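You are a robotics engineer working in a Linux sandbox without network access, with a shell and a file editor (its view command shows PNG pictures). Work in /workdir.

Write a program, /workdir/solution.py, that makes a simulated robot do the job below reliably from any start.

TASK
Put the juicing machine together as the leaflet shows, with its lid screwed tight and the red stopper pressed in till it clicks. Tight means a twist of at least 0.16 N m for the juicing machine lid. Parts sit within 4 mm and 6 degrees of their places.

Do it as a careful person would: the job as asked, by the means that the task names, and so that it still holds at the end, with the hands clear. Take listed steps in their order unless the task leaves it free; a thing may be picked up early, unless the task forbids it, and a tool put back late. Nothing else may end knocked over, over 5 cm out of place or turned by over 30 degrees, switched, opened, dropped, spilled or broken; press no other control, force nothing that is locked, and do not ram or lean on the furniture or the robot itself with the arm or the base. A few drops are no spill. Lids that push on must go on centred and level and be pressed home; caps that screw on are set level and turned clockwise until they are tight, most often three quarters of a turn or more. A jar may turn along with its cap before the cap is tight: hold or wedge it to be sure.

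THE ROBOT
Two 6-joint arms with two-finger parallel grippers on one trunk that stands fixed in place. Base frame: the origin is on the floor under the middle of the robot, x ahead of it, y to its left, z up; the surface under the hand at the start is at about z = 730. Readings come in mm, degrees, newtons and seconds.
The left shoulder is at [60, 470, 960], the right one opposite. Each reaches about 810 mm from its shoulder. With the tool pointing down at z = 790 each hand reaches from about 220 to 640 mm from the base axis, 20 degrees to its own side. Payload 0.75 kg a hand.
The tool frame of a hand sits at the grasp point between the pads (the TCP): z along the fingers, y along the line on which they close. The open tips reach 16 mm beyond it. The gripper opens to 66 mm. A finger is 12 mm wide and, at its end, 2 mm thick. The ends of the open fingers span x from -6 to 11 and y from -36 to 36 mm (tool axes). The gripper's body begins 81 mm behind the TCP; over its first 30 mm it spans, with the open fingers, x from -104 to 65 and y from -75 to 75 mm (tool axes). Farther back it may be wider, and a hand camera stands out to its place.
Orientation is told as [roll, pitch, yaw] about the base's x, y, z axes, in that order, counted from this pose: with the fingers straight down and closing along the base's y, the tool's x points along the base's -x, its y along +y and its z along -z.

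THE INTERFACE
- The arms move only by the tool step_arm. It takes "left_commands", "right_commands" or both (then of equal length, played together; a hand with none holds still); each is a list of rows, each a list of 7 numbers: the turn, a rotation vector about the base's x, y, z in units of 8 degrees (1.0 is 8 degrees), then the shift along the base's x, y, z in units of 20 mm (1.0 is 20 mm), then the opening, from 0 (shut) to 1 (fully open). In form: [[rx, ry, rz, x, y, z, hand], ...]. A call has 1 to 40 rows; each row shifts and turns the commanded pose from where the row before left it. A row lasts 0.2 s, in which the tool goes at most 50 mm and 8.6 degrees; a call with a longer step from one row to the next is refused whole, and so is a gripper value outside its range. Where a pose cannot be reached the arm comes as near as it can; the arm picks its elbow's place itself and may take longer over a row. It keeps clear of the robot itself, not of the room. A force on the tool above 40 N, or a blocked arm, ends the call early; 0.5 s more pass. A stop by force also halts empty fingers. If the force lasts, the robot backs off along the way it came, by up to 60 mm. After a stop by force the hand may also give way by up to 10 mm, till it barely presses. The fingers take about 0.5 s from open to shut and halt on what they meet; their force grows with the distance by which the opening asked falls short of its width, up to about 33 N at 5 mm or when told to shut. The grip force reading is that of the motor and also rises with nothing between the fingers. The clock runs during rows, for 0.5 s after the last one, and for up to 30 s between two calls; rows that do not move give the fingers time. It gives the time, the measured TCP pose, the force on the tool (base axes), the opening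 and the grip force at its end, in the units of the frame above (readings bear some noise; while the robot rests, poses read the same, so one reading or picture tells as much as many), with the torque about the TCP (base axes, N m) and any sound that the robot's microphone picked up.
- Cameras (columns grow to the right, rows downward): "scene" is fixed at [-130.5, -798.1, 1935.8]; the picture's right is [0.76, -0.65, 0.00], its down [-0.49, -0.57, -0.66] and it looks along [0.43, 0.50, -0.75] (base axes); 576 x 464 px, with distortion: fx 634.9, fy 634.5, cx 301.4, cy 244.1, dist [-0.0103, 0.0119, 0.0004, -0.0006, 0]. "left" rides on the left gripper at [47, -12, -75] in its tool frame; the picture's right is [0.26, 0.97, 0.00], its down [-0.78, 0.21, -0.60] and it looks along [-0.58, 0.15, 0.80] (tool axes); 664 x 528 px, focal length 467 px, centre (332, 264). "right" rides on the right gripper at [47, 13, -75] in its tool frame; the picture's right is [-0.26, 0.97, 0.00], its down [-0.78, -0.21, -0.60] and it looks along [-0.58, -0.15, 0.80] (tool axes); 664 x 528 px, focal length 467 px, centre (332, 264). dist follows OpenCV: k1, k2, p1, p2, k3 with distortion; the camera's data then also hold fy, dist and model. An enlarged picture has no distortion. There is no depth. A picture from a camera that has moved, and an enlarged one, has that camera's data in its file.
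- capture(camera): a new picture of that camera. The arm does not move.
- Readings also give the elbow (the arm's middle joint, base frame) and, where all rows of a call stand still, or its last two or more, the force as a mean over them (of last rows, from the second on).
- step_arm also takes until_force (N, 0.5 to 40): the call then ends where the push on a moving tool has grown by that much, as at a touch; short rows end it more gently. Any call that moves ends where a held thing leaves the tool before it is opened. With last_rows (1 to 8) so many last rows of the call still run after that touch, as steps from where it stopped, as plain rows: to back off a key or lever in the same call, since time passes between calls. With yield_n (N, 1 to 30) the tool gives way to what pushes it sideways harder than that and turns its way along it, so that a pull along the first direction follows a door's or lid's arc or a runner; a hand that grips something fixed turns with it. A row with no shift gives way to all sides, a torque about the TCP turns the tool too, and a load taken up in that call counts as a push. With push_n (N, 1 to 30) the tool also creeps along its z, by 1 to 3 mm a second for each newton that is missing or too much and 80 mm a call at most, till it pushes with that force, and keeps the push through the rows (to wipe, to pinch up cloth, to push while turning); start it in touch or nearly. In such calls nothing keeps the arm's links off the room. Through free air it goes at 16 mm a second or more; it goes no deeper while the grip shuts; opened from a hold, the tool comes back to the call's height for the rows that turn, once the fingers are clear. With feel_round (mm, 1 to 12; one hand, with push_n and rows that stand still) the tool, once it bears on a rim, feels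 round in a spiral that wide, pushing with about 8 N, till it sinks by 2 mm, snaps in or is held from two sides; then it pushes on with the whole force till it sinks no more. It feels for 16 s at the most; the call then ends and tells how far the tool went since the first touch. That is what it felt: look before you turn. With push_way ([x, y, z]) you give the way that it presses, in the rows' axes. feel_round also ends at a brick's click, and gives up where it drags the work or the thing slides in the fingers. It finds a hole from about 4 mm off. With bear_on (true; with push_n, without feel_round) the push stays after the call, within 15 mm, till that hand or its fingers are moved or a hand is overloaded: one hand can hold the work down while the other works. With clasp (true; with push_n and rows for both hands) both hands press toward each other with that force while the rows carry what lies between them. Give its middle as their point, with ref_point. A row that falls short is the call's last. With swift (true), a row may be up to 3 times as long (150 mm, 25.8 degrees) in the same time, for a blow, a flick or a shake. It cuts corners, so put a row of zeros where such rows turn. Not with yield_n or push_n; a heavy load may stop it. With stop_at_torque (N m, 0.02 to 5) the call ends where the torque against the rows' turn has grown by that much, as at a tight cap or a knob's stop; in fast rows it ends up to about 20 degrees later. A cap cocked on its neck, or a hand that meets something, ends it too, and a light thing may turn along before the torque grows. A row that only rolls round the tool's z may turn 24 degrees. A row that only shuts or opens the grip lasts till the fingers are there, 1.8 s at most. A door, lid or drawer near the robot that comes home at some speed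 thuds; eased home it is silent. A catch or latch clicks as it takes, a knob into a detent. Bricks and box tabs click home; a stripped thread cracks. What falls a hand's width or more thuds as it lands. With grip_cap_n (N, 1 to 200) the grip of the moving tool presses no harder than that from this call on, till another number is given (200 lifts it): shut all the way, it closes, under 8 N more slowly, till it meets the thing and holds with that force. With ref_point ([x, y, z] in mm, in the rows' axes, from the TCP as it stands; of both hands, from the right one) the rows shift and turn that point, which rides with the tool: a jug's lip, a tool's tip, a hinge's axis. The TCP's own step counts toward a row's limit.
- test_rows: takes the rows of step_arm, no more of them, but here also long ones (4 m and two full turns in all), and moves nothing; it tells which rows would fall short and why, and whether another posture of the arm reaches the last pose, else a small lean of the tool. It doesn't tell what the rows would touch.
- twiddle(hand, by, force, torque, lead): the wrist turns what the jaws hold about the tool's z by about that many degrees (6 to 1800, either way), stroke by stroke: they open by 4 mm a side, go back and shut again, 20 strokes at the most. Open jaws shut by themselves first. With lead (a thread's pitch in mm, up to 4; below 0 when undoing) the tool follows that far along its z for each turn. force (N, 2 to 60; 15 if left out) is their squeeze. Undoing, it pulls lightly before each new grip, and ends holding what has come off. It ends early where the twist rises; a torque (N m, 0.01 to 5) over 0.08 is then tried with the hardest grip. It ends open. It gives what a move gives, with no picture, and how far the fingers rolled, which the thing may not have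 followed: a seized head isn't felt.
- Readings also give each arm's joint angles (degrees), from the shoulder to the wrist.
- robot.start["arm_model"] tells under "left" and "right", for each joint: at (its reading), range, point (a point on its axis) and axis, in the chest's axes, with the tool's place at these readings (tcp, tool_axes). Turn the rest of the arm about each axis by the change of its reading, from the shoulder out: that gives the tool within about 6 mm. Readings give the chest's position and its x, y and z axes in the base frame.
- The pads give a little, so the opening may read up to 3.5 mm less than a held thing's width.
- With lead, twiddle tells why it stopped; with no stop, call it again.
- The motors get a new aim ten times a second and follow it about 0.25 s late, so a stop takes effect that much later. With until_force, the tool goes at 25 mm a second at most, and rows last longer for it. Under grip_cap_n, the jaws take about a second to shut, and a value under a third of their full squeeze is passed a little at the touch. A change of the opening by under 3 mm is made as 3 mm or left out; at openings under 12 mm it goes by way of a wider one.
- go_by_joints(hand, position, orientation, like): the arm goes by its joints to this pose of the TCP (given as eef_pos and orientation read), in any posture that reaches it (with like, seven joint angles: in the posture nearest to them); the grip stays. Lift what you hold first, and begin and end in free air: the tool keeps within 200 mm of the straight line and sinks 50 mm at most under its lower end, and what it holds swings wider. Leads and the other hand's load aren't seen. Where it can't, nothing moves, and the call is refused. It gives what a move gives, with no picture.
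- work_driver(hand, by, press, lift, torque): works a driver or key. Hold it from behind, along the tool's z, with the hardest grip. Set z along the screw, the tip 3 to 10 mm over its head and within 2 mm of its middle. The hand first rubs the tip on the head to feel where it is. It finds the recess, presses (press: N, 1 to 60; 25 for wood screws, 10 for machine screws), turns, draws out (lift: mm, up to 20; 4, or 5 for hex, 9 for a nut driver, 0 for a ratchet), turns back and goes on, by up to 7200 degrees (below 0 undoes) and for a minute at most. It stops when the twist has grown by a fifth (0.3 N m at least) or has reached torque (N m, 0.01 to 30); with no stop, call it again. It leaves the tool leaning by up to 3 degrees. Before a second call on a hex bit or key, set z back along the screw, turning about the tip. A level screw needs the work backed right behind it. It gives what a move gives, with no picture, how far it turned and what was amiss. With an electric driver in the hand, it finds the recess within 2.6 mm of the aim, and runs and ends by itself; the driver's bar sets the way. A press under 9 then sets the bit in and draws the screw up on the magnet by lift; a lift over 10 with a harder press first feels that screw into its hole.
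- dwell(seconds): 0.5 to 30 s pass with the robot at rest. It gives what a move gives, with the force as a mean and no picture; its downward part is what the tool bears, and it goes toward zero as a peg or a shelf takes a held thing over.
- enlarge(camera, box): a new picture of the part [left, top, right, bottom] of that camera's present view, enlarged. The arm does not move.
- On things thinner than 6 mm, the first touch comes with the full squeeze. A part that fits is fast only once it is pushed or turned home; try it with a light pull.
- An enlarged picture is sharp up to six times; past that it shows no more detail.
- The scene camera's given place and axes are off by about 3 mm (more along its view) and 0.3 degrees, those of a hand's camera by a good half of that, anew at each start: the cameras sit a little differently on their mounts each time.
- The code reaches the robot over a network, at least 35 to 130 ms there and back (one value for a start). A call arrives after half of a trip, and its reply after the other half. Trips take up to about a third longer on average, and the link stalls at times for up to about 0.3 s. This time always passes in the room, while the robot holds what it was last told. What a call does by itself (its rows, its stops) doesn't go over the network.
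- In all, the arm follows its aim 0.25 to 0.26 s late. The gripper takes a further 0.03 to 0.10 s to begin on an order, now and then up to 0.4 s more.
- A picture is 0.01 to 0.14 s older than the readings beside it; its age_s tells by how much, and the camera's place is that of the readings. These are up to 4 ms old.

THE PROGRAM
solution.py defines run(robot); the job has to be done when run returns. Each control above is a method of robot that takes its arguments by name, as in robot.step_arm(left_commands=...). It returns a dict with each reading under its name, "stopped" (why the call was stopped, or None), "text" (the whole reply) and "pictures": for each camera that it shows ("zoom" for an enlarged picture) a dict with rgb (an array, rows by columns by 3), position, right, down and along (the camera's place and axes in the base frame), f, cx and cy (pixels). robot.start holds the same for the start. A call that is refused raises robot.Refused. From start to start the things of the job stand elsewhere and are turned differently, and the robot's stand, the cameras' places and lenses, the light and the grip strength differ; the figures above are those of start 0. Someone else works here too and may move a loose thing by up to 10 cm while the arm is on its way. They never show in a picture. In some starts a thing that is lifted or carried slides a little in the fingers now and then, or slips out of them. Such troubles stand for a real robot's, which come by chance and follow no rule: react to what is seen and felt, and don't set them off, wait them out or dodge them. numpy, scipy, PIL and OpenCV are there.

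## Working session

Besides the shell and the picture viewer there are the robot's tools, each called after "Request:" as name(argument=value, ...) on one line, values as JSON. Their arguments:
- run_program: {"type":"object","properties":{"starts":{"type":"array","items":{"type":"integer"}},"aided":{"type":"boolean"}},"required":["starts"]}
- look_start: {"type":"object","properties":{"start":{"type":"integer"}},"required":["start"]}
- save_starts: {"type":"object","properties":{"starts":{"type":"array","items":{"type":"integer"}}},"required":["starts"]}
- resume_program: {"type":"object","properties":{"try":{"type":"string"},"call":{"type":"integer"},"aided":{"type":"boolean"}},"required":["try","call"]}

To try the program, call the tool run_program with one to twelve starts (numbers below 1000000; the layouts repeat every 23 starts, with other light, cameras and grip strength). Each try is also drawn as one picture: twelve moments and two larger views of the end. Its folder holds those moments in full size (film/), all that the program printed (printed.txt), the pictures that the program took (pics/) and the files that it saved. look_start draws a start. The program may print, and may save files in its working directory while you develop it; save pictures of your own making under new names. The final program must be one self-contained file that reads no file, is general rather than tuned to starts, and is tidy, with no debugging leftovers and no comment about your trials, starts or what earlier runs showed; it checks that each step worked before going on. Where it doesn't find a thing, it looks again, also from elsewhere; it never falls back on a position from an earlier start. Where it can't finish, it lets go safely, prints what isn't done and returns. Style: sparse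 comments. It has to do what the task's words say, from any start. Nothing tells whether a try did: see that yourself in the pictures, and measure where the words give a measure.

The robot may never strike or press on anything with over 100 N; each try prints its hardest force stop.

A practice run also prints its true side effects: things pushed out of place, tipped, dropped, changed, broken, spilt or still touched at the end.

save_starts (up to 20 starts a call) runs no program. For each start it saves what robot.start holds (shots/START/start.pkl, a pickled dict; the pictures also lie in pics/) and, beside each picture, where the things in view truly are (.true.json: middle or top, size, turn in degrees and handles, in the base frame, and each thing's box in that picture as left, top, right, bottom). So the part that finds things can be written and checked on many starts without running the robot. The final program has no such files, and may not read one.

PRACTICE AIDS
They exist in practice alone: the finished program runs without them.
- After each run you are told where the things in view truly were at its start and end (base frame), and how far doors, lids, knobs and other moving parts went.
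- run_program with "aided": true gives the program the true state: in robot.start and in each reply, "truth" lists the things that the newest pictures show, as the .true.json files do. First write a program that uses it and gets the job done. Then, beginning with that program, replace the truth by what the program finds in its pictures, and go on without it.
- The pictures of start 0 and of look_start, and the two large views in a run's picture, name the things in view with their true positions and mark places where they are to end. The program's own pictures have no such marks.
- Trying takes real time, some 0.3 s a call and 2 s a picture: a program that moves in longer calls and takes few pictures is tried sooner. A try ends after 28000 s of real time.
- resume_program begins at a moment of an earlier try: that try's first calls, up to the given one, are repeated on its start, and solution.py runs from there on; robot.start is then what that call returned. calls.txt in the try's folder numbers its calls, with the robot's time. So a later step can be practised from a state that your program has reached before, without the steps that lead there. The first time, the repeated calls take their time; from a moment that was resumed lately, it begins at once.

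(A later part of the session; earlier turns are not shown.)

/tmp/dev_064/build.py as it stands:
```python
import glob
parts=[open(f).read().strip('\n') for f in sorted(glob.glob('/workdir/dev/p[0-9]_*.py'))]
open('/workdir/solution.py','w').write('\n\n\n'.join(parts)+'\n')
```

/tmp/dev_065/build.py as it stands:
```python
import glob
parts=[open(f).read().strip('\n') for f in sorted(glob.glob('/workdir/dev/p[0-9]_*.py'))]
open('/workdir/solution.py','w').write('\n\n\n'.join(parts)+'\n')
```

```bash
cd /workdir; python3 dev/build.py; sed -n 1,430p dev/p7_job.py
```

```text
# ---------------------------------------------------------------- how each part is held and where it goes

class Grip:
    """The finger tips take a part at this radius and height, across this width, opened to this gap.

    The hand leans outward to suit a sloping wall, and may slant about the line on which it closes.
    The spare slants only serve to set a fallen part right again; one that is upside down is taken lower on its body.
    """

    def __init__(self, radius, height, width, gap, slants=(0, 12, 24), lean=0.0, force=200, spare=(42, 55)):
        self.radius, self.width, self.gap, self.force = radius, width, gap, force
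        self.back = about("y", lean) @ UP
        each = np.array(sorted({sign * slant for slant in slants + spare for sign in (-1, 1)}) * 2)
        flips = np.repeat((0, 180), len(each) // 2)
        axes = about("y", lean) @ np.array([[0, 1, 0], [1, 0, 0], [0, 0, -1]]) @ about("z", flips) @ about("y", each)
        heights = height - 9 * (np.abs(each) > 120)
        self.poses = frame((radius, 0, 0) + heights[:, None] * UP - 11 * axes[:, :, 2], axes)
        self.cost = ((np.abs(each) - slants[0]) / 30) ** 2 + 30 * np.isin(np.abs(each), spare)


class Seat:
    """The place of a part on the one below it, and the heights above that place that matter on the way in.

    The part clears everything at `top`, is lined up at each of the `gates`, may be let go once it
    is down to `engaged`, and is held no lower than `floor`. It may have to be turned by up to
    `swivel` before it fits.
    """

    def __init__(self, below, local, top=0, gates=(), engaged=0, floor=-3, swivel=0):
        self.below, self.local = below, local
        self.top, self.gates, self.engaged, self.floor, self.swivel = top, gates, engaged, floor, swivel

    @property
    def pose(self):
        return self.below.pose @ self.local if self.below else self.local

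    def offset(self, body):
        """How far the part is from here: sideways, in height and in tilt."""
        gap = body.place - self.pose[:3, 3]
        return norm(gap[:2]), gap[2], tilt_of(inverse(self.pose) @ body.pose)


GRIPS = {"base": Grip(67.2, 151, 5, 26, (0, 15, 25, 35, 45)),
         "beaker": Grip(40.6, 82, 3, 24, lean=3.9), "cup": Grip(40.6, 82, 3, 24, lean=3.9),
         "sieve": Grip(40.7, 27, 10.5, 28), "bowl": Grip(62.6, 69, 3, 24, lean=1.5),
         "seal": Grip(0, 16, 38, 49, (0, 8, 16, 26), force=4, spare=(45, 60, 75, 90, 105, 120, 135, 165)),
         "cage": Grip(55.4, 59, 5, 22), "strainer": Grip(52.6, 67, 10.5, 27, lean=28),
         "auger": Grip(0, 68, 21.4, 40, (0, 12, 24, 36), spare=(50, 65, 80)),
         "lid": Grip(0, 64, 54, 66, (0, 12, 24, 36), spare=(50, 65, 80)),
         "hopper": Grip(46, 35, 2.5, 20, (0, 12), lean=42),
         "pusher": Grip(0, 74, 31, 50, (24, 36, 48, 60), spare=(75, 90)),
         "stopper": Grip(0, 24, 21.8, 42, (45, 60, 75, 90, 105, 120), spare=(135, 165))}
PRESSES = {"seal": Grip(0, 24, 0, 28, (0, 4), spare=()), "stopper": Grip(0, 37, 0, 8, (0, 10, 20), spare=(55,))}
SEATS = {"cup": ("base", polar(RING_RADIUS, PULP_SIDE, PLATE_TOP), 4, [4], 6),
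         "beaker": ("base", polar(RING_RADIUS, JUICE_SIDE, PLATE_TOP), 4, [4], 6),
         "sieve": ("beaker", UP * 68.5, 22, [12], 6),
         "bowl": ("base", UP * DECK, 46, [16], 11),
         "seal": ("base", UP * DECK, 85, [41, 16], 18, 11),
         "cage": ("bowl", UP * 5, 80, [80], 36, 28),
         "strainer": ("bowl", UP * 5, 80, [30], 34, 26),
         "auger": ("base", UP * (DECK + 20), 65, [26], 19, -3, 60),
         "lid": ("bowl", UP * 79, 21, [6], 3),
         "hopper": ("lid", UP * 65, 16, [16], 8),
         "pusher": ("hopper", UP * -32, 76, [50], 25),
         "stopper": ("bowl", polar(SPOUT_RADIUS, JUICE_SIDE, 11.7), 12.3, [12.3], 9)}
SIDES = {"left": ("lid", "bowl", "hopper", "auger", "pusher"),
         "right": ("sieve", "cage", "strainer", "cup", "beaker", "seal", "stopper")}
TURN_STEP = 15
TURNS = spun(np.arange(0, 360, TURN_STEP))
COLLAR = np.r_[-120:121:15, 170, 180, 190]  # clear of the notches for the spouts
PADS = frame((0, 0, 11))
AWKWARD = 24.0
ATTEMPTS = 6
LID_TRAVEL, LID_TURN, LID_TORQUE = 5.0, 270.0, 0.38


def hover(arm, seat):
    """Where a load waits, counted from clear of its seat: the way on from there takes up the shoulder's friction."""
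    return 25 * UP + 14 * unit((arm.shoulder - seat.pose[:3, 3]) * (1, 1, 0))


# ---------------------------------------------------------------- looking

class Eyes:
    """Finds the parts and keeps their estimates fresh."""

    def __init__(self, world, mover):
        self.world, self.mover, self.things = world, mover, world.things

    def view(self, arm, target, size, dips, subject=None, busy=()):
        """Looks at a spot from where the least is in the way; the other hand is about to take the busy poses."""
        world, other = self.world, self.world.other(arm)
        options = np.array([(swing, dip, far) for swing in range(-45, 46, 15) for dip in dips for far in (0, 60, 130)])
        poses = np.array([viewpoint(arm, target, bearing(target - arm.shoulder) + swing, dip, 170 + 2.2 * size + far)
                          for swing, dip, far in options])
        cost = Space(world, arm, gap=FULL_GAP, busy=busy).cost(poses, margin=44) / 2
        cost += (((options - (0, dips[0], 0)) / (45, 25, 90)) ** 2).sum(1)
        screens = [(body.shape, body.pose) for body in world.known() if body is not subject]
        screens += other.solids(busy[0] if busy else None) + [(STAND, frame())]
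        points = target + [polar(0.7 * size, angle, z * size) for angle in range(0, 360, 45) for z in (-0.6, 0.6)]
        for i in np.argsort(cost)[:25]:
            eye = carry(poses[i], world.cameras[arm.name].local[:3, 3])
            cost[i] += 8 * np.any([shape.hides(pose, eye, points) for shape, pose in screens], axis=0).mean() - 8
            cost[i] += min(length_of(arm.pose, poses[i]) / 60, 1)
        if not np.isfinite(cost.min()):
            raise Failure(f"the {arm.name} hand finds no place to look from")
        if arm.opening < 1:
            self.mover.jaws(arm, FULL_GAP)
        if length_of(arm.pose, poses[cost.argmin()]) > 20:
            self.mover.travel(arm, poses[cost.argmin()])
        return world.look(arm.name)

    def watch(self, arm, body, pose, busy):
        """Sets this hand's camera on the part's coming pose."""
        self.view(arm, carry(pose, body.shape.middle), min(body.shape.size, 75), (28, 15, 42), body, busy)

    def park(self, arm):
        self.mover.travel(arm, viewpoint(arm, np.array([500, 380 * arm.side, 745]), 0, 72, 410))

    def examine(self, body, arms):
        """Looks at a part with these hands' cameras and the fixed one. Returns the best share of it found."""
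        found = [self.world.look(arm.name) for arm in arms]
        found.append(self.world.look("scene", body.middle, 2 * body.shape.size + 110))
        return max(each.get(body, 0) for each in found)

    def confirm(self, body, arms):
        """Makes sure that a thing at rest has not been moved."""
        if body not in self.world.seen and self.examine(body, arms) < SEEN / 2:
            body.vague = True
            raise Failure(f"the {body.name} is not where it was")

    def doubt(self, body):
        """Allows for the play that a part has in its seat."""
        self.world.loosen(body, np.r_[0.5, 0.5, 0, 0, 0, DEG if body.parent else 0.2 * DEG])

    def survey(self):
        world = self.world
        for arm in world.arms.values():
            self.mover.travel(arm, viewpoint(arm, np.array([520, 0, 745]), -45 * arm.side, 42, 520))
        tiles = [View(world, world.shoot("scene", np.array([470, y, 760]), 480), world.cameras["scene"])
                 for y in (330, 0, -330)]
        for name, xs, ys in (("base", (450, 660), (-110, 140)), ("left tray", (450, 600), (220, 490)),
                             ("right tray", (450, 600), (-440, -180))):
            body = self.things[name]
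            world.put(body, likeliest(world, body, tiles, xs, ys), np.r_[15, 15, 0.3, 0.002, 0.002, 2 * DEG])
            for tile in tiles:
                world.fit(tile.picture, [body])
            body.vague = False
        for arm in world.arms.values():
            world.look(arm.name)
        for arm in world.arms.values():
            views = (tiles[:2] if arm.name == "left" else tiles[1:]) + self.scan(arm)
            for name in SIDES[arm.name]:
                self.seek(self.things[name], views, (30 * arm.side, 620 * arm.side))

    def scan(self, arm):
        """Views of this hand's half of the table."""
        views = []
        for x, y, heading, dip in ((520, 230, -45, 65), (520, 330, 0, 72), (300, 300, -25, 82)):
            self.mover.travel(arm, viewpoint(arm, np.array([x, y * arm.side, 745]), heading * arm.side, dip, 410))
            self.world.look(arm.name)
            views.append(View(self.world, self.world.picture, self.things[arm.name + " tray"]))
        return views

    def seek(self, body, views, ys, tilt=None):
        self.assume(body, likeliest(self.world, body, views, (190, 750), sorted(ys), tilt))

    def assume(self, body, pose):
        """The body rests on the table at about this pose."""
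        self.world.put(body, pose, np.zeros(6))
        self.world.loosen(body, np.r_[4, 4, 0.3, 0.002, 0.002, 3 * DEG], frame(pose[:3, 3]))
        if body.name == "stopper":
            self.world.loosen(body, spread(1, 5))

    def trial(self, body, views, pose, askew):
        """Fits the thing to the views from this pose. Returns the share of it found in each."""
        self.assume(body, pose)
        if askew:
            self.world.loosen(body, spread(6, 8))
        return [self.world.fit(view.picture, [body]).get(body, 0) for view in views]

    def refind(self, body, views):
        """Searches fresh views round the place where a loose thing was. Returns whether it is found."""
        before, bounds = body.pose, body.middle[:2, None] + (-130, 130)
        tilts = postures(body) if body.fallen else [min(postures(body), key=lambda tilt: abs(tilt - tilt_of(before)))]
        poses = [before] + [likeliest(self.world, body, views, *bounds, tilt) for tilt in tilts]
        poses += [end_for_end(body, pose) for pose in poses[1:] if on_side(pose)]
        for askew in (body.fallen, True):
            best = max(poses, key=lambda pose: sum(self.trial(body, views, pose, askew)) - 0.1 * (tilt_of(pose) > 45))
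            if max(self.trial(body, views, best, askew)) > FOUND:
                body.vague, body.fallen = False, toppled(body)
                return True
        self.assume(body, before)
        return False

    def spot(self, arm, body, size, dips=(62, 50, 74)):
        """Looks for a loose thing from near by, and for neighbours that have shifted. Returns whether it is found.

        A thing that turns up in a new place has to show from another side, too.
        """
        world, before, fallen, body.vague = self.world, body.pose, body.fallen, True
        found = self.view(arm, body.middle, size, dips, body)
        views = [View(world, world.picture, world.cameras[arm.name])]
        if fallen:
            views.append(View(world, world.shoot("scene", body.middle, 340), world.cameras["scene"]))
        if not self.refind(body, views):
            return False
        for other, share in found.items():
            loose = other.name in SEATS and other is not body and not other.parent
            if loose and share < SEEN / 2 and norm(other.place - body.place) < 160:
                self.refind(other, views)
        if fallen or norm(body.place - before[:3, 3]) > 20:
            world.loosen(body, spread(1, 2 * fallen))
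            if self.view(arm, body.middle, min(size, 70), (42, 84), body).get(body, 0) < SEEN:
                self.assume(body, before)
                body.fallen = fallen
                return False
        return True

    def inspect(self, body):
        """Finds a loose thing anew, as it may have been moved or toppled; failing that, it is sought all over."""
        arm = min(self.world.arms.values(), key=lambda arm: (arm.load is not None, norm(arm.shoulder - body.place)))
        size, before = np.clip(body.shape.size, 50, 100), body.pose
        if self.spot(arm, body, size):
            return
        body.fallen = body.name in SEATS
        if self.spot(arm, body, 110, (74, 62, 50)):
            return
        for seeker in (arm, self.world.other(arm)) if body.fallen else ():
            views = self.scan(seeker)
            for tilt in postures(body):
                self.seek(body, views, (-60 * seeker.side, 680 * seeker.side), tilt)
                if self.spot(seeker, body, size):
                    return
        self.assume(body, before)
        raise Missing(f"cannot find the {body.name}")


# ---------------------------------------------------------------- handling

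class Hands:
    """Takes parts, sets them down, presses and turns them."""

    def __init__(self, world, mover, eyes):
        self.world, self.mover, self.eyes, self.base = world, mover, eyes, world.things["base"]

    def backward(self, body, hold):
        """The way along which the fingers leave the part."""
        grip = GRIPS[body.name]
        return body.pose[:3, :3] @ about("z", bearing(hold[:3, 3])) @ grip.back if grip.radius else UP

    def holds(self, body):
        """The tool poses that grip the part, in its own axes, by turn about its axis and by slant."""
        first = bearing(body.pose[2, :3]) + 90 if body.lying else 0
        return TURNS[:, None] @ spun(first) @ GRIPS[body.name].poses

    def costs(self, arm, body, grip, *stations):
        return Space(self.world, arm, [body, self.world.other(arm)], grip.gap).cost(*stations)

    def placing(self, arm, body, seat):
        """How awkward it is to set the part on the seat with each hold."""
        poses = seat.pose @ self.holds(body)
        cost = self.costs(arm, body, GRIPS[body.name], shifted(poses, UP * max(seat.floor, 0)),
                          shifted(poses, UP * seat.top + hover(arm, seat)))
        return np.max([np.roll(cost, -steps, 0) for steps in range(seat.swivel // TURN_STEP + 1)], axis=0)

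    def choose(self, arm, body, seat=None):
        """The best hold for taking the part, the tool's pose with it on the seat, and how awkward they are."""
        grip, holds = GRIPS[body.name], self.holds(body)
        poses = body.pose @ holds
        backs = np.array([[self.backward(body, hold) for hold in row] for row in holds])
        take = self.costs(arm, body, grip, poses, shifted(poses, 60 * backs))
        take += grip.cost + 0.3 * self.world.rng.random(take.shape)
        if body.lying:
            askew = np.maximum(np.abs(poses[..., 2, 1]) - abs(grip.back[0]), 0)
            take += np.where(askew < 0.55, (askew / 0.07) ** 2, np.inf)
        if seat is None:
            return holds.reshape(-1, 4, 4)[take.argmin()], None, take.min()
        total = take[:, None] + self.placing(arm, body, seat)
        if body.name in KEYED:
            total[~np.eye(len(TURNS), dtype=bool)] = np.inf
        i, j, k = np.unravel_index(total.argmin(), total.shape)
        return holds[i, k], seat.pose @ holds[j, k], total.min()

    def approach(self, arm, body, hold, gap, back, clear):
        """Brings the fingers to the hold from this far back, where they are clear, looking twice on the way."""
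        world, mover = self.world, self.mover
        mover.travel(arm, shifted(body.pose @ hold, back * (clear + 35)))
        world.loosen(body, np.r_[1, 1, 0, 0, 0, 0], frame(body.local[:3, 3]))
        if self.eyes.examine(body, [arm]) < SEEN:
            raise Failure(f"the {body.name} is not where it was")
        mover.jaws(arm, gap)
        mover.reach(arm, shifted(body.pose @ hold, back * clear), 2.0)
        if self.eyes.examine(body, [arm]) < SEEN:
            raise Failure(f"the {body.name} is not where it was")
        mover.reach(arm, body.pose @ hold, 1.2, speed=50)

    def pick(self, arm, body, hold):
        world, mover, grip = self.world, self.mover, GRIPS[body.name]
        back = self.backward(body, hold)
        depth = ((body.shape.corners - hold[:3, 3]) @ body.pose[:3, :3].T @ back).max()
        self.approach(arm, body, hold, grip.gap, back, max(depth, -5) + 23)
        mover.jaws(arm, 0, grip_cap_n=grip.force)
        if not max(grip.width - 4.5, 0.3) < arm.gap < grip.width + 4:
            raise Failure(f"the fingers missed the {body.name}")
        world.attach(body, arm)
        arm.load = body
        mover.check(arm, mover.straight(arm, shifted(arm.pose, UP * 30), 50))
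        self.check_hold(arm, 1.5, [arm])

    def holding(self, arm):
        return arm.load is not None and arm.gap > max(GRIPS[arm.load.name].width - 6, 0.3)

    def find_load(self, arm, slip, arms):
        """Finds out how the part now lies in the fingers. Returns whether it is there."""
        for doubt in (slip, 4):
            self.world.loosen(arm.load, spread(doubt, 2 * doubt), PADS)
            if self.holding(arm) and self.eyes.examine(arm.load, arms) >= SEEN:
                return True
        return False

    def check_hold(self, arm, slip, arms):
        if not self.find_load(arm, slip, arms):
            raise Failure(f"lost hold or sight of the {arm.load.name}")

    def goal(self, arm, seat, planned, height, aside=0):
        """The tool pose, near the planned one, that holds the load this high above the seat."""
        pose, local = shifted(seat.pose, UP * height + aside), arm.load.local
        if arm.load.name not in KEYED:
            axes = pose[:3, :3].T @ planned[:3, :3] @ local[:3, :3]
            pose = pose @ spun(np.arctan2(axes[1, 0] - axes[0, 1], axes[0, 0] + axes[1, 1]) / DEG)
        return pose @ inverse(local)

    def sink(self, arm, seat, planned, floor, aside=0, swivel=0):
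        """Lowers the load in short steps, till it bears on something or is down to this height.

        Where it bears too early, it is turned by up to the swivel. Returns the plan, turned likewise.
        """
        aim = height = seat.offset(arm.load)[1]
        turns = [4.0 * np.sign(swivel)] * (abs(swivel) // 4)
        while height > floor + 2 and aim > floor - 4:
            # The joints stick, so without a push from below it takes a longer lag to tell a touch.
            if height - aim < (4.5 if arm.force[2] > 2.5 else 9):
                aim = min(aim, height) - 3
            elif turns and height > seat.engaged:
                planned = spun(turns.pop()) @ planned
            else:
                break
            reply = self.mover.nudge(arm, self.goal(arm, seat, planned, aim, aside), arm.load.place, touching=True)
            height = seat.offset(arm.load)[1]
            if reply["stopped"]:
                break
        self.mover.relax(arm)
        return planned

    def lower(self, arm, seat, planned):
        """Takes the load through the seat's gates; where it catches, it is raised and tried a little to one side."""
        mover, body = self.mover, arm.load
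        cameras = [arm, self.world.other(arm)]
        mover.travel(arm, self.goal(arm, seat, planned, seat.top, hover(arm, seat)))
        self.eyes.doubt(seat.below)
        self.check_hold(arm, 1.5, cameras)
        self.eyes.confirm(self.base, cameras)
        if seat.top > seat.gates[0] + 5:
            mover.reach(arm, self.goal(arm, seat, planned, seat.top + 8), 2.0, body.place, 40)
        tried, first = [], planned
        while len(tried) < 14:
            gate = max([gate for gate in seat.gates if gate < seat.offset(body)[1] + 4] + seat.gates[-1:])
            aside = polar(0.6 * np.sqrt(tried.count(gate)), 137.5 * len(tried))
            tried.append(gate)
            mover.reach(arm, self.goal(arm, seat, planned, gate + 7, aside), 1.5, body.place, 40)
            self.check_hold(arm, 0.5, cameras)
            mover.reach(arm, self.goal(arm, seat, planned, gate + 4, aside), 0.7, body.place, 40)
            floor = max([lower + 7 for lower in seat.gates if lower < gate] + [seat.floor])
            swivel = seat.swivel if twist_between(first, planned)[5] < 20 * DEG else -seat.swivel
            planned = self.sink(arm, seat, planned, floor, aside, swivel)
            self.check_hold(arm, 1, cameras)
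            if seat.offset(body)[1] < seat.engaged and self.centred(arm, seat, planned):
                return
        raise Failure(f"the {body.name} does not go in")

    def centred(self, arm, seat, planned):
        """Whether the load may be let go. One that has to drop the last bit is lined up once more."""
        for _ in range(3):
            if seat.floor < 15 or seat.offset(arm.load)[0] < 1.5:
                break
            self.mover.reach(arm, self.goal(arm, seat, planned, seat.floor + 1), 0.7, arm.load.place, 40)
            self.check_hold(arm, 0.5, [arm, self.world.other(arm)])
        aside, height, _ = seat.offset(arm.load)
        return aside < (7 if height < 1.5 else 3)

    def release(self, arm):
        """Opens the fingers and draws them off the part."""
        body, mover = arm.load, self.mover
        back = self.backward(body, inverse(body.local))
        self.world.attach(body, None)
        arm.load = None
        mover.jaws(arm, GRIPS[body.name].gap, grip_cap_n=200)
        mover.straight(arm, shifted(arm.pose, back * 30), 50)

    def free_spots(self, arm, body):
        """Points on the table that are away from everything and handy for this arm, best first."""
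        spots = grid((255, 571), (-480, 481), 15.0).astype(float)
        spots[:, 2] = floor_under(self.world, spots)
        points = np.concatenate([carry(other.pose, other.shape.skin(SKIN_STEP))
                                 for other in self.world.known() if other is not body])
        room = cKDTree(points[points[:, 2] > TRAY + 2, :2]).query(spots[:, :2])[0] - max(body.shape.radius, 30)
        away, reach = (np.linalg.norm(spots[:, :2] - point, axis=1)
                       for point in ((380, 340 * arm.side), arm.shoulder[:2]))
        excess = [(40 - room) / 8, (285 - spots[:, 0]) / 25, (275 - reach) / 12, away / 100]
        return spots[(np.maximum(excess, 0) ** 2).sum(0).argsort()[:50:5]]

    def landing(self, arm, spots):
        """The pose in which to set the load down. One that cannot be stood up is laid so that it can be next time."""
        body, angles = arm.load, np.arange(-180, 180, 15)[:, None]
        space = Space(self.world, arm, [body])
        for tilt, spot in product(postures(body), spots):
            ways = frame(spot, about("z", bearing(arm.shoulder - spot) + angles))
            poses = ways @ resting(body, tilt) @ (TURNS if tilt else TURNS[:1])
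            tools = poses @ inverse(body.local)
            cost = space.cost(tools, shifted(tools, UP * 30))
            if tilt:
                cost += ((angles + 60 * arm.side) / 30) ** 2 + (tools[..., 2, 1] / 0.1) ** 2
            if np.isfinite(cost.min()):
                return poses.reshape(-1, 4, 4)[cost.argmin()]
        raise Failure(f"no way to set the {body.name} down")

    def set_aside(self, arm):
        """Sets the load down where it is easy to take again."""
        body = arm.load
```

```bash
cd /workdir; sed -n 430,860p dev/p7_job.py
```

```text
        body = arm.load
        pose = self.landing(arm, self.free_spots(arm, body))
        self.mover.travel(arm, shifted(pose @ inverse(body.local), UP * 30))
        self.find_load(arm, 1.5, [arm])
        self.mover.reach(arm, shifted(pose @ inverse(body.local), UP * 8), 2.0, speed=40)
        self.let_down(arm)
        self.eyes.assume(body, pose)

    def let_down(self, arm):
        """Lowers the load onto whatever is under it, and lets go."""
        body = arm.load
        height = carry(body.pose, body.shape.corners)[:, 2].min() - floor_under(self.world, body.place[None])[0]
        self.sink(arm, Seat(None, shifted(body.pose, -UP * height)), arm.pose, -4)
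        self.release(arm)

    def press(self, body, seat):
        """Pushes the part straight down with the finger tips, one of them on its high side, ever harder."""
        world, mover, grip = self.world, self.mover, PRESSES[body.name]
        holds = (TURNS[:, None] @ grip.poses).reshape(-1, 4, 4)
        poses = seat.pose @ holds
        arms = list(world.arms.values())
        cost = np.array([self.costs(arm, body, grip, poses, shifted(poses, UP * 45)) for arm in arms])
        cost += np.tile(10 * grip.cost, len(TURNS)) + grip.gap * np.abs(poses[:, :2, 0] @ body.pose[:2, 2])
        if not np.isfinite(cost.min()):
            raise Failure(f"no way to press the {body.name}")
        cost += [[length_of(arm.pose, pose) / 200 for pose in poses] for arm in arms]
        i, j = np.unravel_index(cost.argmin(), cost.shape)
        arm, hold = arms[i], holds[j]
        self.eyes.watch(world.other(arm), body, seat.pose, [poses[j], shifted(poses[j], UP * 100)])
        _, height, tilt = seat.offset(body)
        raised = max(height, 0) + 6 + body.shape.radius * np.sin(tilt * DEG)
        if tilt > 8:
            top = (carry(body.pose, UP * body.shape.height) - seat.pose[:3, 3]) * (1, 1, 0)
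            hold = shifted(hold, unit(top) * min(norm(top), 4.5) @ seat.pose[:3, :3])
        if length_of(arm.pose, shifted(seat.pose @ hold, UP * (raised + 20))) > 25:
            mover.travel(arm, shifted(seat.pose @ hold, UP * (raised + 20)))
        self.eyes.examine(body, [arm, world.other(arm)])
        mover.jaws(arm, grip.gap)
        mover.reach(arm, shifted(seat.pose @ hold, UP * raised), 1.0, speed=40)
        for push in np.arange(3, 30, 1.5):
            home = seat.pose @ hold
            reply = mover.strain(arm, shifted(home, UP * (arm.place[2] - home[2, 3] - 1)), -push * UP, 2)
            sunk = body.name == "seal" and arm.place[2] - home[2, 3] < 3
            if reply["stopped"] or world.clicked() or arm.force[2] > (22 if sunk else 32) or sunk and push >= 15:
                break
        mover.relax(arm)
        mover.straight(arm, shifted(arm.pose, UP * 35), 50)

    def roll_to(self, arm, angle):
        """Turns the open hand on the spot, to this angle of its last joint."""
        left = angle - arm.joints(arm.read)[5]
        count = int(abs(left) / 8) + 1
        self.mover.roll(arm, left / count, count)

    def wind(self, arm):
        """One clockwise stroke, in small steps once the twist rises. Returns whether it got tight."""
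        lead = LID_TRAVEL / LID_TURN
        for _ in range(12):
            count = min(int((160 - arm.joints(arm.read)[5]) / 6), 40)
            if count < 2:
                break
            if self.mover.roll(arm, 6, count, lead, stop_at_torque=0.25)["stopped"]:
                for _ in range(10):
                    if self.mover.roll(arm, 2, 1, lead)[arm.name + "_ft_torque"][2] >= LID_TORQUE:
                        return True
                    if arm.joints(arm.read)[5] > 160:
                        break
        return False

    def screw(self, lid):
        """Turns the lid by its chute till it is tight, coming in from the side. Returns how far it went."""
        world, mover, turned = self.world, self.mover, 0.0
        arm = min(world.arms.values(), key=lambda arm: norm(arm.shoulder - lid.place))
        back = unit((arm.shoulder - lid.place) * (1, 1, 0))
        upright = frame(carry(lid.pose, (0, 0, 45)), about("z", bearing(-back)) @ DOWN_POSE)
        hold, entry = inverse(lid.pose) @ upright, arm.joints(upright)[5] - arm.offsets[5]
        self.eyes.watch(world.other(arm), lid, lid.pose, [upright @ spun(angle) for angle in (0, 90, 180, 270)])
        self.approach(arm, lid, hold, FULL_GAP, back, 52)
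        try:
            for force in (24, 24, 200, 200):
                self.roll_to(arm, -150)
                mover.reach(arm, frame(carry(lid.pose, hold[:3, 3]), about("z", bearing(-arm.pose[:3, 0])) @ DOWN_POSE))
                mover.jaws(arm, 0, grip_cap_n=force)
                mover.strain(arm, arm.pose, -3 * UP)
                start = arm.joints(arm.read)[5]
                tight = self.wind(arm)
                turned += arm.joints(arm.read)[5] - start
                mover.relax(arm)
                mover.jaws(arm, FULL_GAP, grip_cap_n=200)
                if tight:
                    return turned
            raise Failure("the lid does not get tight")
        finally:
            self.roll_to(arm, entry)
            mover.straight(arm, shifted(arm.pose, back * 70), 50)


# ---------------------------------------------------------------- the job

class Job:
    def __init__(self, robot):
        self.world = World(robot)
        self.mover = Mover(self.world)
        self.eyes = Eyes(self.world, self.mover)
        self.hands = Hands(self.world, self.mover, self.eyes)
        self.things, self.arms, self.base = self.world.things, self.world.arms, self.world.things["base"]
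        self.seats = {name: Seat(self.things[below], frame(point), *heights)
                      for name, (below, point, *heights) in SEATS.items()}
        self.trays = [self.things[name + " tray"] for name in self.arms]
        self.owner = {name: arm for arm in self.arms.values() for name in SIDES[arm.name]}
        self.todo = list(SEATS)

    @property
    def heading(self):
        return bearing(self.base.pose[:3, 0])

    def gaps(self, steps, bodies):
        """How near the base's plate comes to these bodies after each of the steps."""
        tree = cKDTree(np.concatenate([carry(body.pose, body.shape.skin(SKIN_STEP))[:, :2] for body in bodies]))
        sides = [np.linspace(a, b, int(norm(b - a) / 8) + 2) for a, b in self.base.shape.lines if a[2] < 5]
        rim = carry(self.base.pose, np.concatenate(sides))[:, :2] + steps[..., None, :2]
        return tree.query(rim, distance_upper_bound=30)[0].min(-1)

    def best_pull(self, arm):
        """The shift of the base after which this arm can point straight down at it, and how awkward that is."""
        lengths = np.arange(0, 300, 5)
        steps = lengths[:, None] * np.array([polar(1, angle) for angle in range(0, 360, 3)])[:, None]
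        gaps = np.minimum.accumulate(self.gaps(steps, self.trays)[:, 1:], axis=1)
        steps = steps[:, :-1]
        places = self.base.place + steps
        near, far = (np.linalg.norm((places - each.shoulder)[..., :2], axis=2) for each in (arm, self.world.other(arm)))
        excess = [(16 - gaps) / 2, (near - 525) / 6, (far - 595) / 12, (375 - places[..., 0]) / 8]
        cost = (np.maximum(excess, 0) ** 2).sum(0) + (steps[..., 1] / 50) ** 2 + lengths[:-1] / 500
        return steps.reshape(-1, 3)[cost.argmin()], cost.min()

    def place_base(self):
        """Has the base stand square where one of the arms can point straight down at it."""
        for _ in range(4):
            pulls = {arm: self.best_pull(arm) for arm in self.arms.values()}
            arm = min(pulls, key=lambda arm: pulls[arm][1] + 5 * (norm(pulls[arm][0]) > 25))
            if norm(pulls[arm][0]) <= 25 and abs(self.heading) < 15:
                break
            self.make_room(pulls[arm][0])
            self.pull_base(arm)

    def make_room(self, step):
        """Moves loose parts out of the base's way."""
        for body in (self.things[name] for name in self.todo):
            if not body.parent and self.gaps(np.linspace(0, 1.1, 30)[:, None] * step, [body]).min() < 16:
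                self.eyes.inspect(body)
                self.move(body)

    def way_to_move(self, arm, body):
        """How awkward it is for this arm to move the part, and the hold; best is one that stands it up."""
        if toppled(body):
            hold, _, cost = self.hands.choose(arm, body, Seat(None, frame(self.hands.free_spots(arm, body)[0])))
            if np.isfinite(cost):
                return cost, hold
        hold, _, cost = self.hands.choose(arm, body)
        return cost + 100 * toppled(body), hold

    def move(self, body):
        """Moves a loose part to a better place on the table. One that is too far for its arm goes to the other."""
        ways = {arm: self.way_to_move(arm, body) for arm in self.arms.values()}
        arm = min(ways, key=lambda arm: ways[arm][0] + AWKWARD * (arm is not self.owner[body.name]))
        cost, hold = ways[arm]
        if not np.isfinite(cost):
            raise Failure(f"no way to hold the {body.name}")
        self.owner[body.name] = arm
        self.eyes.park(self.world.other(arm))
        self.hands.pick(arm, body, hold)
        self.hands.set_aside(arm)

    def take_collar(self, arm):
        """Grips the base where a pull leaves it square, with the other hand watching. Returns the hold."""
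        base, grip, other = self.base, GRIPS["base"], self.world.other(arm)
        holds, step = spun(COLLAR)[:, None] @ grip.poses, self.best_pull(arm)[0]
        space = Space(self.world, arm, [base, other], grip.gap)
        ends = [pose @ holds for pose in (base.pose, shifted(base.pose, step))]
        cost = 2 * grip.cost + sum(space.cost(poses, shifted(poses, UP * 40)) for poses in ends)
        # Unless it is held on the side to which it goes, the base swings round.
        swing = norm(step) * wrapped(bearing(step) - self.heading - COLLAR) / 200
        cost += ((self.heading + swing[:, None]) / 7.5) ** 2
        if not np.isfinite(cost.min()):
            raise Failure("no way to hold the base")
        best = np.unravel_index(cost.argmin(), cost.shape)
        self.eyes.view(other, np.array([(base.place[0] + 330) / 2, base.place[1], TABLE + 100]), 90, (32, 45), base,
                       [poses[best] for poses in ends])
        self.eyes.confirm(base, [other])
        self.hands.approach(arm, base, holds[best], grip.gap, UP, 26)
        self.mover.jaws(arm, 0)
        return holds[best]

    def pull_base(self, arm):
        """Draws the base nearer by its collar, till it is there, swings round or slips out of the fingers."""
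        world, mover, base, other = self.world, self.mover, self.base, self.world.other(arm)
        hold = self.take_collar(arm)
        height, askew, drag, stalls = arm.place[2], max(abs(self.heading) + 4, 12), 10.0, 0
        for _ in range(30):
            step = self.best_pull(arm)[0]
            arrived = norm(step) < (16 if stalls else 6) and abs(self.heading) < 12
            if arrived or abs(self.heading) > askew or arm.gap < 2:
                break
            step = unit(step) * min(norm(step), 22)
            # The waist is weak, so a base that sticks is rocked along the arm's own line.
            step = step + (stalls > 0) * (-1) ** stalls * 14 * unit((arm.shoulder - arm.place) * (1, 1, 0))
            steer, before = about("z", np.clip(-self.heading, -4, 4)), arm.place
            point = base.place + step + steer @ (before - base.place)
            aim = frame(np.r_[point[:2], height], steer @ (base.pose @ hold)[:3, :3])
            mover.strain(arm, aim, drag * unit(step) + 8 * UP)
            moved = (arm.place - before) * (1, 1, 0)
            stalls = stalls + 1 if moved @ step < 0.25 * norm(step) ** 2 else 0
            drag = np.clip(norm(arm.force[:2]), 8, 25)
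            base.local = shifted(base.pose, moved)
            world.loosen(base, np.r_[3, 3, 0, 0, 0, 2 * DEG])
            world.look("scene", base.place + UP * 60, 400)
            world.look(other.name)
        mover.relax(arm)
        mover.jaws(arm, GRIPS["base"].gap)
        mover.straight(arm, shifted(arm.pose, UP * 50))
        world.loosen(base, np.r_[2, 2, 0, 0, 0, 1 * DEG])
        world.seen.discard(base)
        self.eyes.confirm(base, [other])

    def seat_for(self, arm, body):
        """A far hand has to slant, which leaves it no room deep in the bowl; it lets the seal slide down the shaft."""
        seat = self.seats[body.name]
        if body.name == "seal" and norm((self.base.place - arm.shoulder)[:2]) > 550:
            return Seat(seat.below, seat.local, seat.top, seat.gates[:1], engaged=37, floor=32)
        return seat

    def find(self, body):
        """Finds a loose part. One that is nowhere on the table may have fallen into its place."""
        try:
            self.eyes.inspect(body)
        except Missing:
            self.look_into(body)

    def look_into(self, body):
        seat = self.seats[body.name]
        for arm in self.arms.values():
            self.eyes.view(arm, carry(seat.pose, body.shape.middle), 70, (50, 38, 62))
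        body.local = shifted(seat.pose, UP * (seat.gates[0] + 1))
        self.follow(body)

    def bring(self, body):
        """Takes the part from where it is to its seat."""
        hands = self.hands
        for moves in range(3):
            arm = self.owner[body.name]
            seat = self.seat_for(arm, body)
            if body.parent is None:
                self.find(body)
            if self.seated(body) or self.ready_to_press(body):
                return
            hold, planned, cost = hands.choose(arm, body, seat)
            if cost < AWKWARD * (1 + 3 * moves):
                break
            self.move(body)
        else:
            raise Failure(f"no way to bring the {body.name} to its place")
        busy = [shifted(planned, UP * height) for height in (seat.gates[-1], seat.floor)]
        busy += [shifted(planned, UP * seat.top + hover(arm, seat))]
        busy += [shifted(body.pose @ hold, UP * height) for height in (0, 70)]
        self.eyes.watch(self.world.other(arm), body, shifted(seat.pose, UP * seat.gates[-1]), busy)
        self.eyes.confirm(self.base, [self.world.other(arm)])
        hands.pick(arm, body, hold)
        hands.lower(arm, seat, planned)
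        hands.release(arm)

    def locate(self, body, drop):
        """Finds the part on the machine: most likely it has sunk by this much, or else it is caught on the way."""
        seat, start = self.seats[body.name], body.pose
        height = seat.offset(body)[1]
        arms = sorted(self.arms.values(), key=lambda arm: norm(arm.place - body.middle))
        likely = shifted(levelled(start) if height - drop < 3 else start, -UP * drop)
        guesses = [(likely, spread(1.5, 2)), (start, spread(3, 4))]
        guesses += [(shifted(start, UP * (gate - height)), spread(3, 4)) for gate in seat.gates if gate < height]
        self.eyes.doubt(seat.below)

        def share(guess):
            self.world.put(body, *guess, self.base)
            return self.eyes.examine(body, arms)

        if share(guesses[0]) < PLAIN and share(max(guesses, key=share)) < 0.3:
            self.fell(body, start[:3, 3])
            raise Failure(f"cannot see the {body.name} on the machine")

    def follow(self, body):
        """Finds a part that has been let go over its seat; one that needs pressing stops short."""
        seat = self.seats[body.name]
        height = seat.offset(body)[1]
        self.locate(body, max(height - seat.gates[-1], 0) if body.name in PRESSES else height)

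    def fell(self, body, point):
        """The part is likely on the table below this point, any way up."""
        self.eyes.assume(body, frame((*point[:2], floor_under(self.world, point[None])[0])) @ resting(body))
        body.fallen = True

    def seated(self, body):
        aside, height, tilt = self.seats[body.name].offset(body)
        return aside < 3.5 and -LID_TRAVEL - 3 < height < 2.5 and tilt < max(4, 120 / body.shape.size)

    def ready_to_press(self, body):
        seat = self.seats[body.name]
        aside, height, tilt = seat.offset(body)
        return body.name in PRESSES and aside < 4.5 and -3 < height < seat.gates[0] - 3 and tilt < 30

    def press_home(self, body):
        """The stopper has to click. The seal is silent: it is pressed till it sinks no more."""
        seat = self.seats[body.name]
        for _ in range(4):
            aside, height, _ = seat.offset(body)
            if self.world.clicked() or aside > 4.5:
                break
            self.hands.press(body, seat)
            self.locate(body, height)
            if height - seat.offset(body)[1] < 3:
                break
        if body.name == "stopper" and not self.world.clicked():
            raise Failure("the stopper does not click")

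    def tighten(self, lid):
        turned = self.hands.screw(lid)
        self.world.loosen(self.things["bowl"], np.r_[1, 1, 0, 0, 0, 3 * DEG])
        self.locate(lid, min(turned / LID_TURN, 1) * LID_TRAVEL)
        if self.seats["lid"].offset(lid)[1] > 2 - LID_TRAVEL:
            raise Failure("the lid is not screwed down")

    def install(self, body):
        """Does whatever is still missing for the part to sit in its place."""
        name, seat = body.name, self.seats[body.name]
        if "bowl" in self.todo:
            self.place_base()
        if not (body.parent and (self.seated(body) or self.ready_to_press(body))):
            self.world.heard = ""
            self.bring(body)
            self.follow(body)
        if name in PRESSES:
            self.press_home(body)
        if not (self.seated(body) or name == "stopper" and seat.offset(body)[1] < 4):
            raise Failure(f"the {name} is not seated")
        if name == "lid":
            self.tighten(body)

    def review(self):
        """Looks again at the parts that stand loosely on the machine; one that is gone is due again."""
        for name in ("pusher", "hopper", "sieve", "beaker", "cup"):
            body, arm = self.things[name], self.arms["left" if name == "cup" else "right"]
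            if name not in self.todo and body not in self.world.seen:
                self.eyes.view(arm, body.middle, 70, (42, 28, 55), body)
                if body not in self.world.seen and self.eyes.examine(body, [arm]) < SEEN / 2:
                    self.world.attach(body, None)
                    self.todo.insert(0, name)

    def recover(self):
        """Frees the hands after a step that went wrong, and finds the base again if it has been moved."""
        for arm in self.arms.values():
            if arm.opening == 0:
                self.mover.relax(arm)
            if arm.load and not self.hands.holding(arm):
                self.dropped(arm)
            elif arm.opening == 0 and not arm.load:
                self.mover.jaws(arm, min(arm.gap + 20, FULL_GAP), grip_cap_n=200)
                self.mover.straight(arm, shifted(arm.pose, UP * 40), 50)
        moved = self.base.vague
        if moved:
            self.eyes.inspect(self.base)
        for arm in self.arms.values():
            if arm.load:
                self.hands.set_aside(arm)
        if moved:
            self.review()

    def dropped(self, arm):
        """The load is out of the fingers: it is either on the machine or on the table below the hand."""
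        body = arm.load
        self.hands.release(arm)
        if self.seats[body.name].offset(body)[0] < 20:
            self.follow(body)
        else:
            self.fell(body, body.place)

    def attempt(self, step, *arguments):
        try:
            step(*arguments)
            return True
        except (Failure, self.world.robot.Refused, ValueError, cv2.error) as failure:
            print(f"setback: {failure}")
            return False

    def persist(self, step):
        if not any(self.attempt(self.recover) and self.attempt(step) for _ in range(ATTEMPTS)):
            raise Failure(f"gave up after {ATTEMPTS} attempts")

    def next_part(self):
        self.install(self.things[self.todo[0]])
        self.todo.pop(0)

    def stand_back(self):
        for arm in self.arms.values():
            self.eyes.view(arm, self.base.place + UP * 190, 110, (35, 25, 45), self.base)

    def assemble(self):
        self.persist(self.eyes.survey)
        for _ in range(3):
            while self.todo:
                self.persist(self.next_part)
            self.persist(self.stand_back)
            self.persist(self.review)
            if not self.todo:
                return
        raise Failure("the parts do not stay in their places")

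    def withdraw(self):
        """Leaves unfinished work with the hands empty and out of the way."""
        self.attempt(self.recover)
        for arm in self.arms.values():
            if arm.load:
                self.attempt(self.hands.let_down, arm)
            self.attempt(self.eyes.park, arm)


def run(robot):
    job = Job(robot)
    try:
        job.assemble()
    except Failure as failure:
        print(failure)
        job.withdraw()
    print("not done: " + ", ".join(job.todo) if job.todo else "the juicing machine is put together")
```

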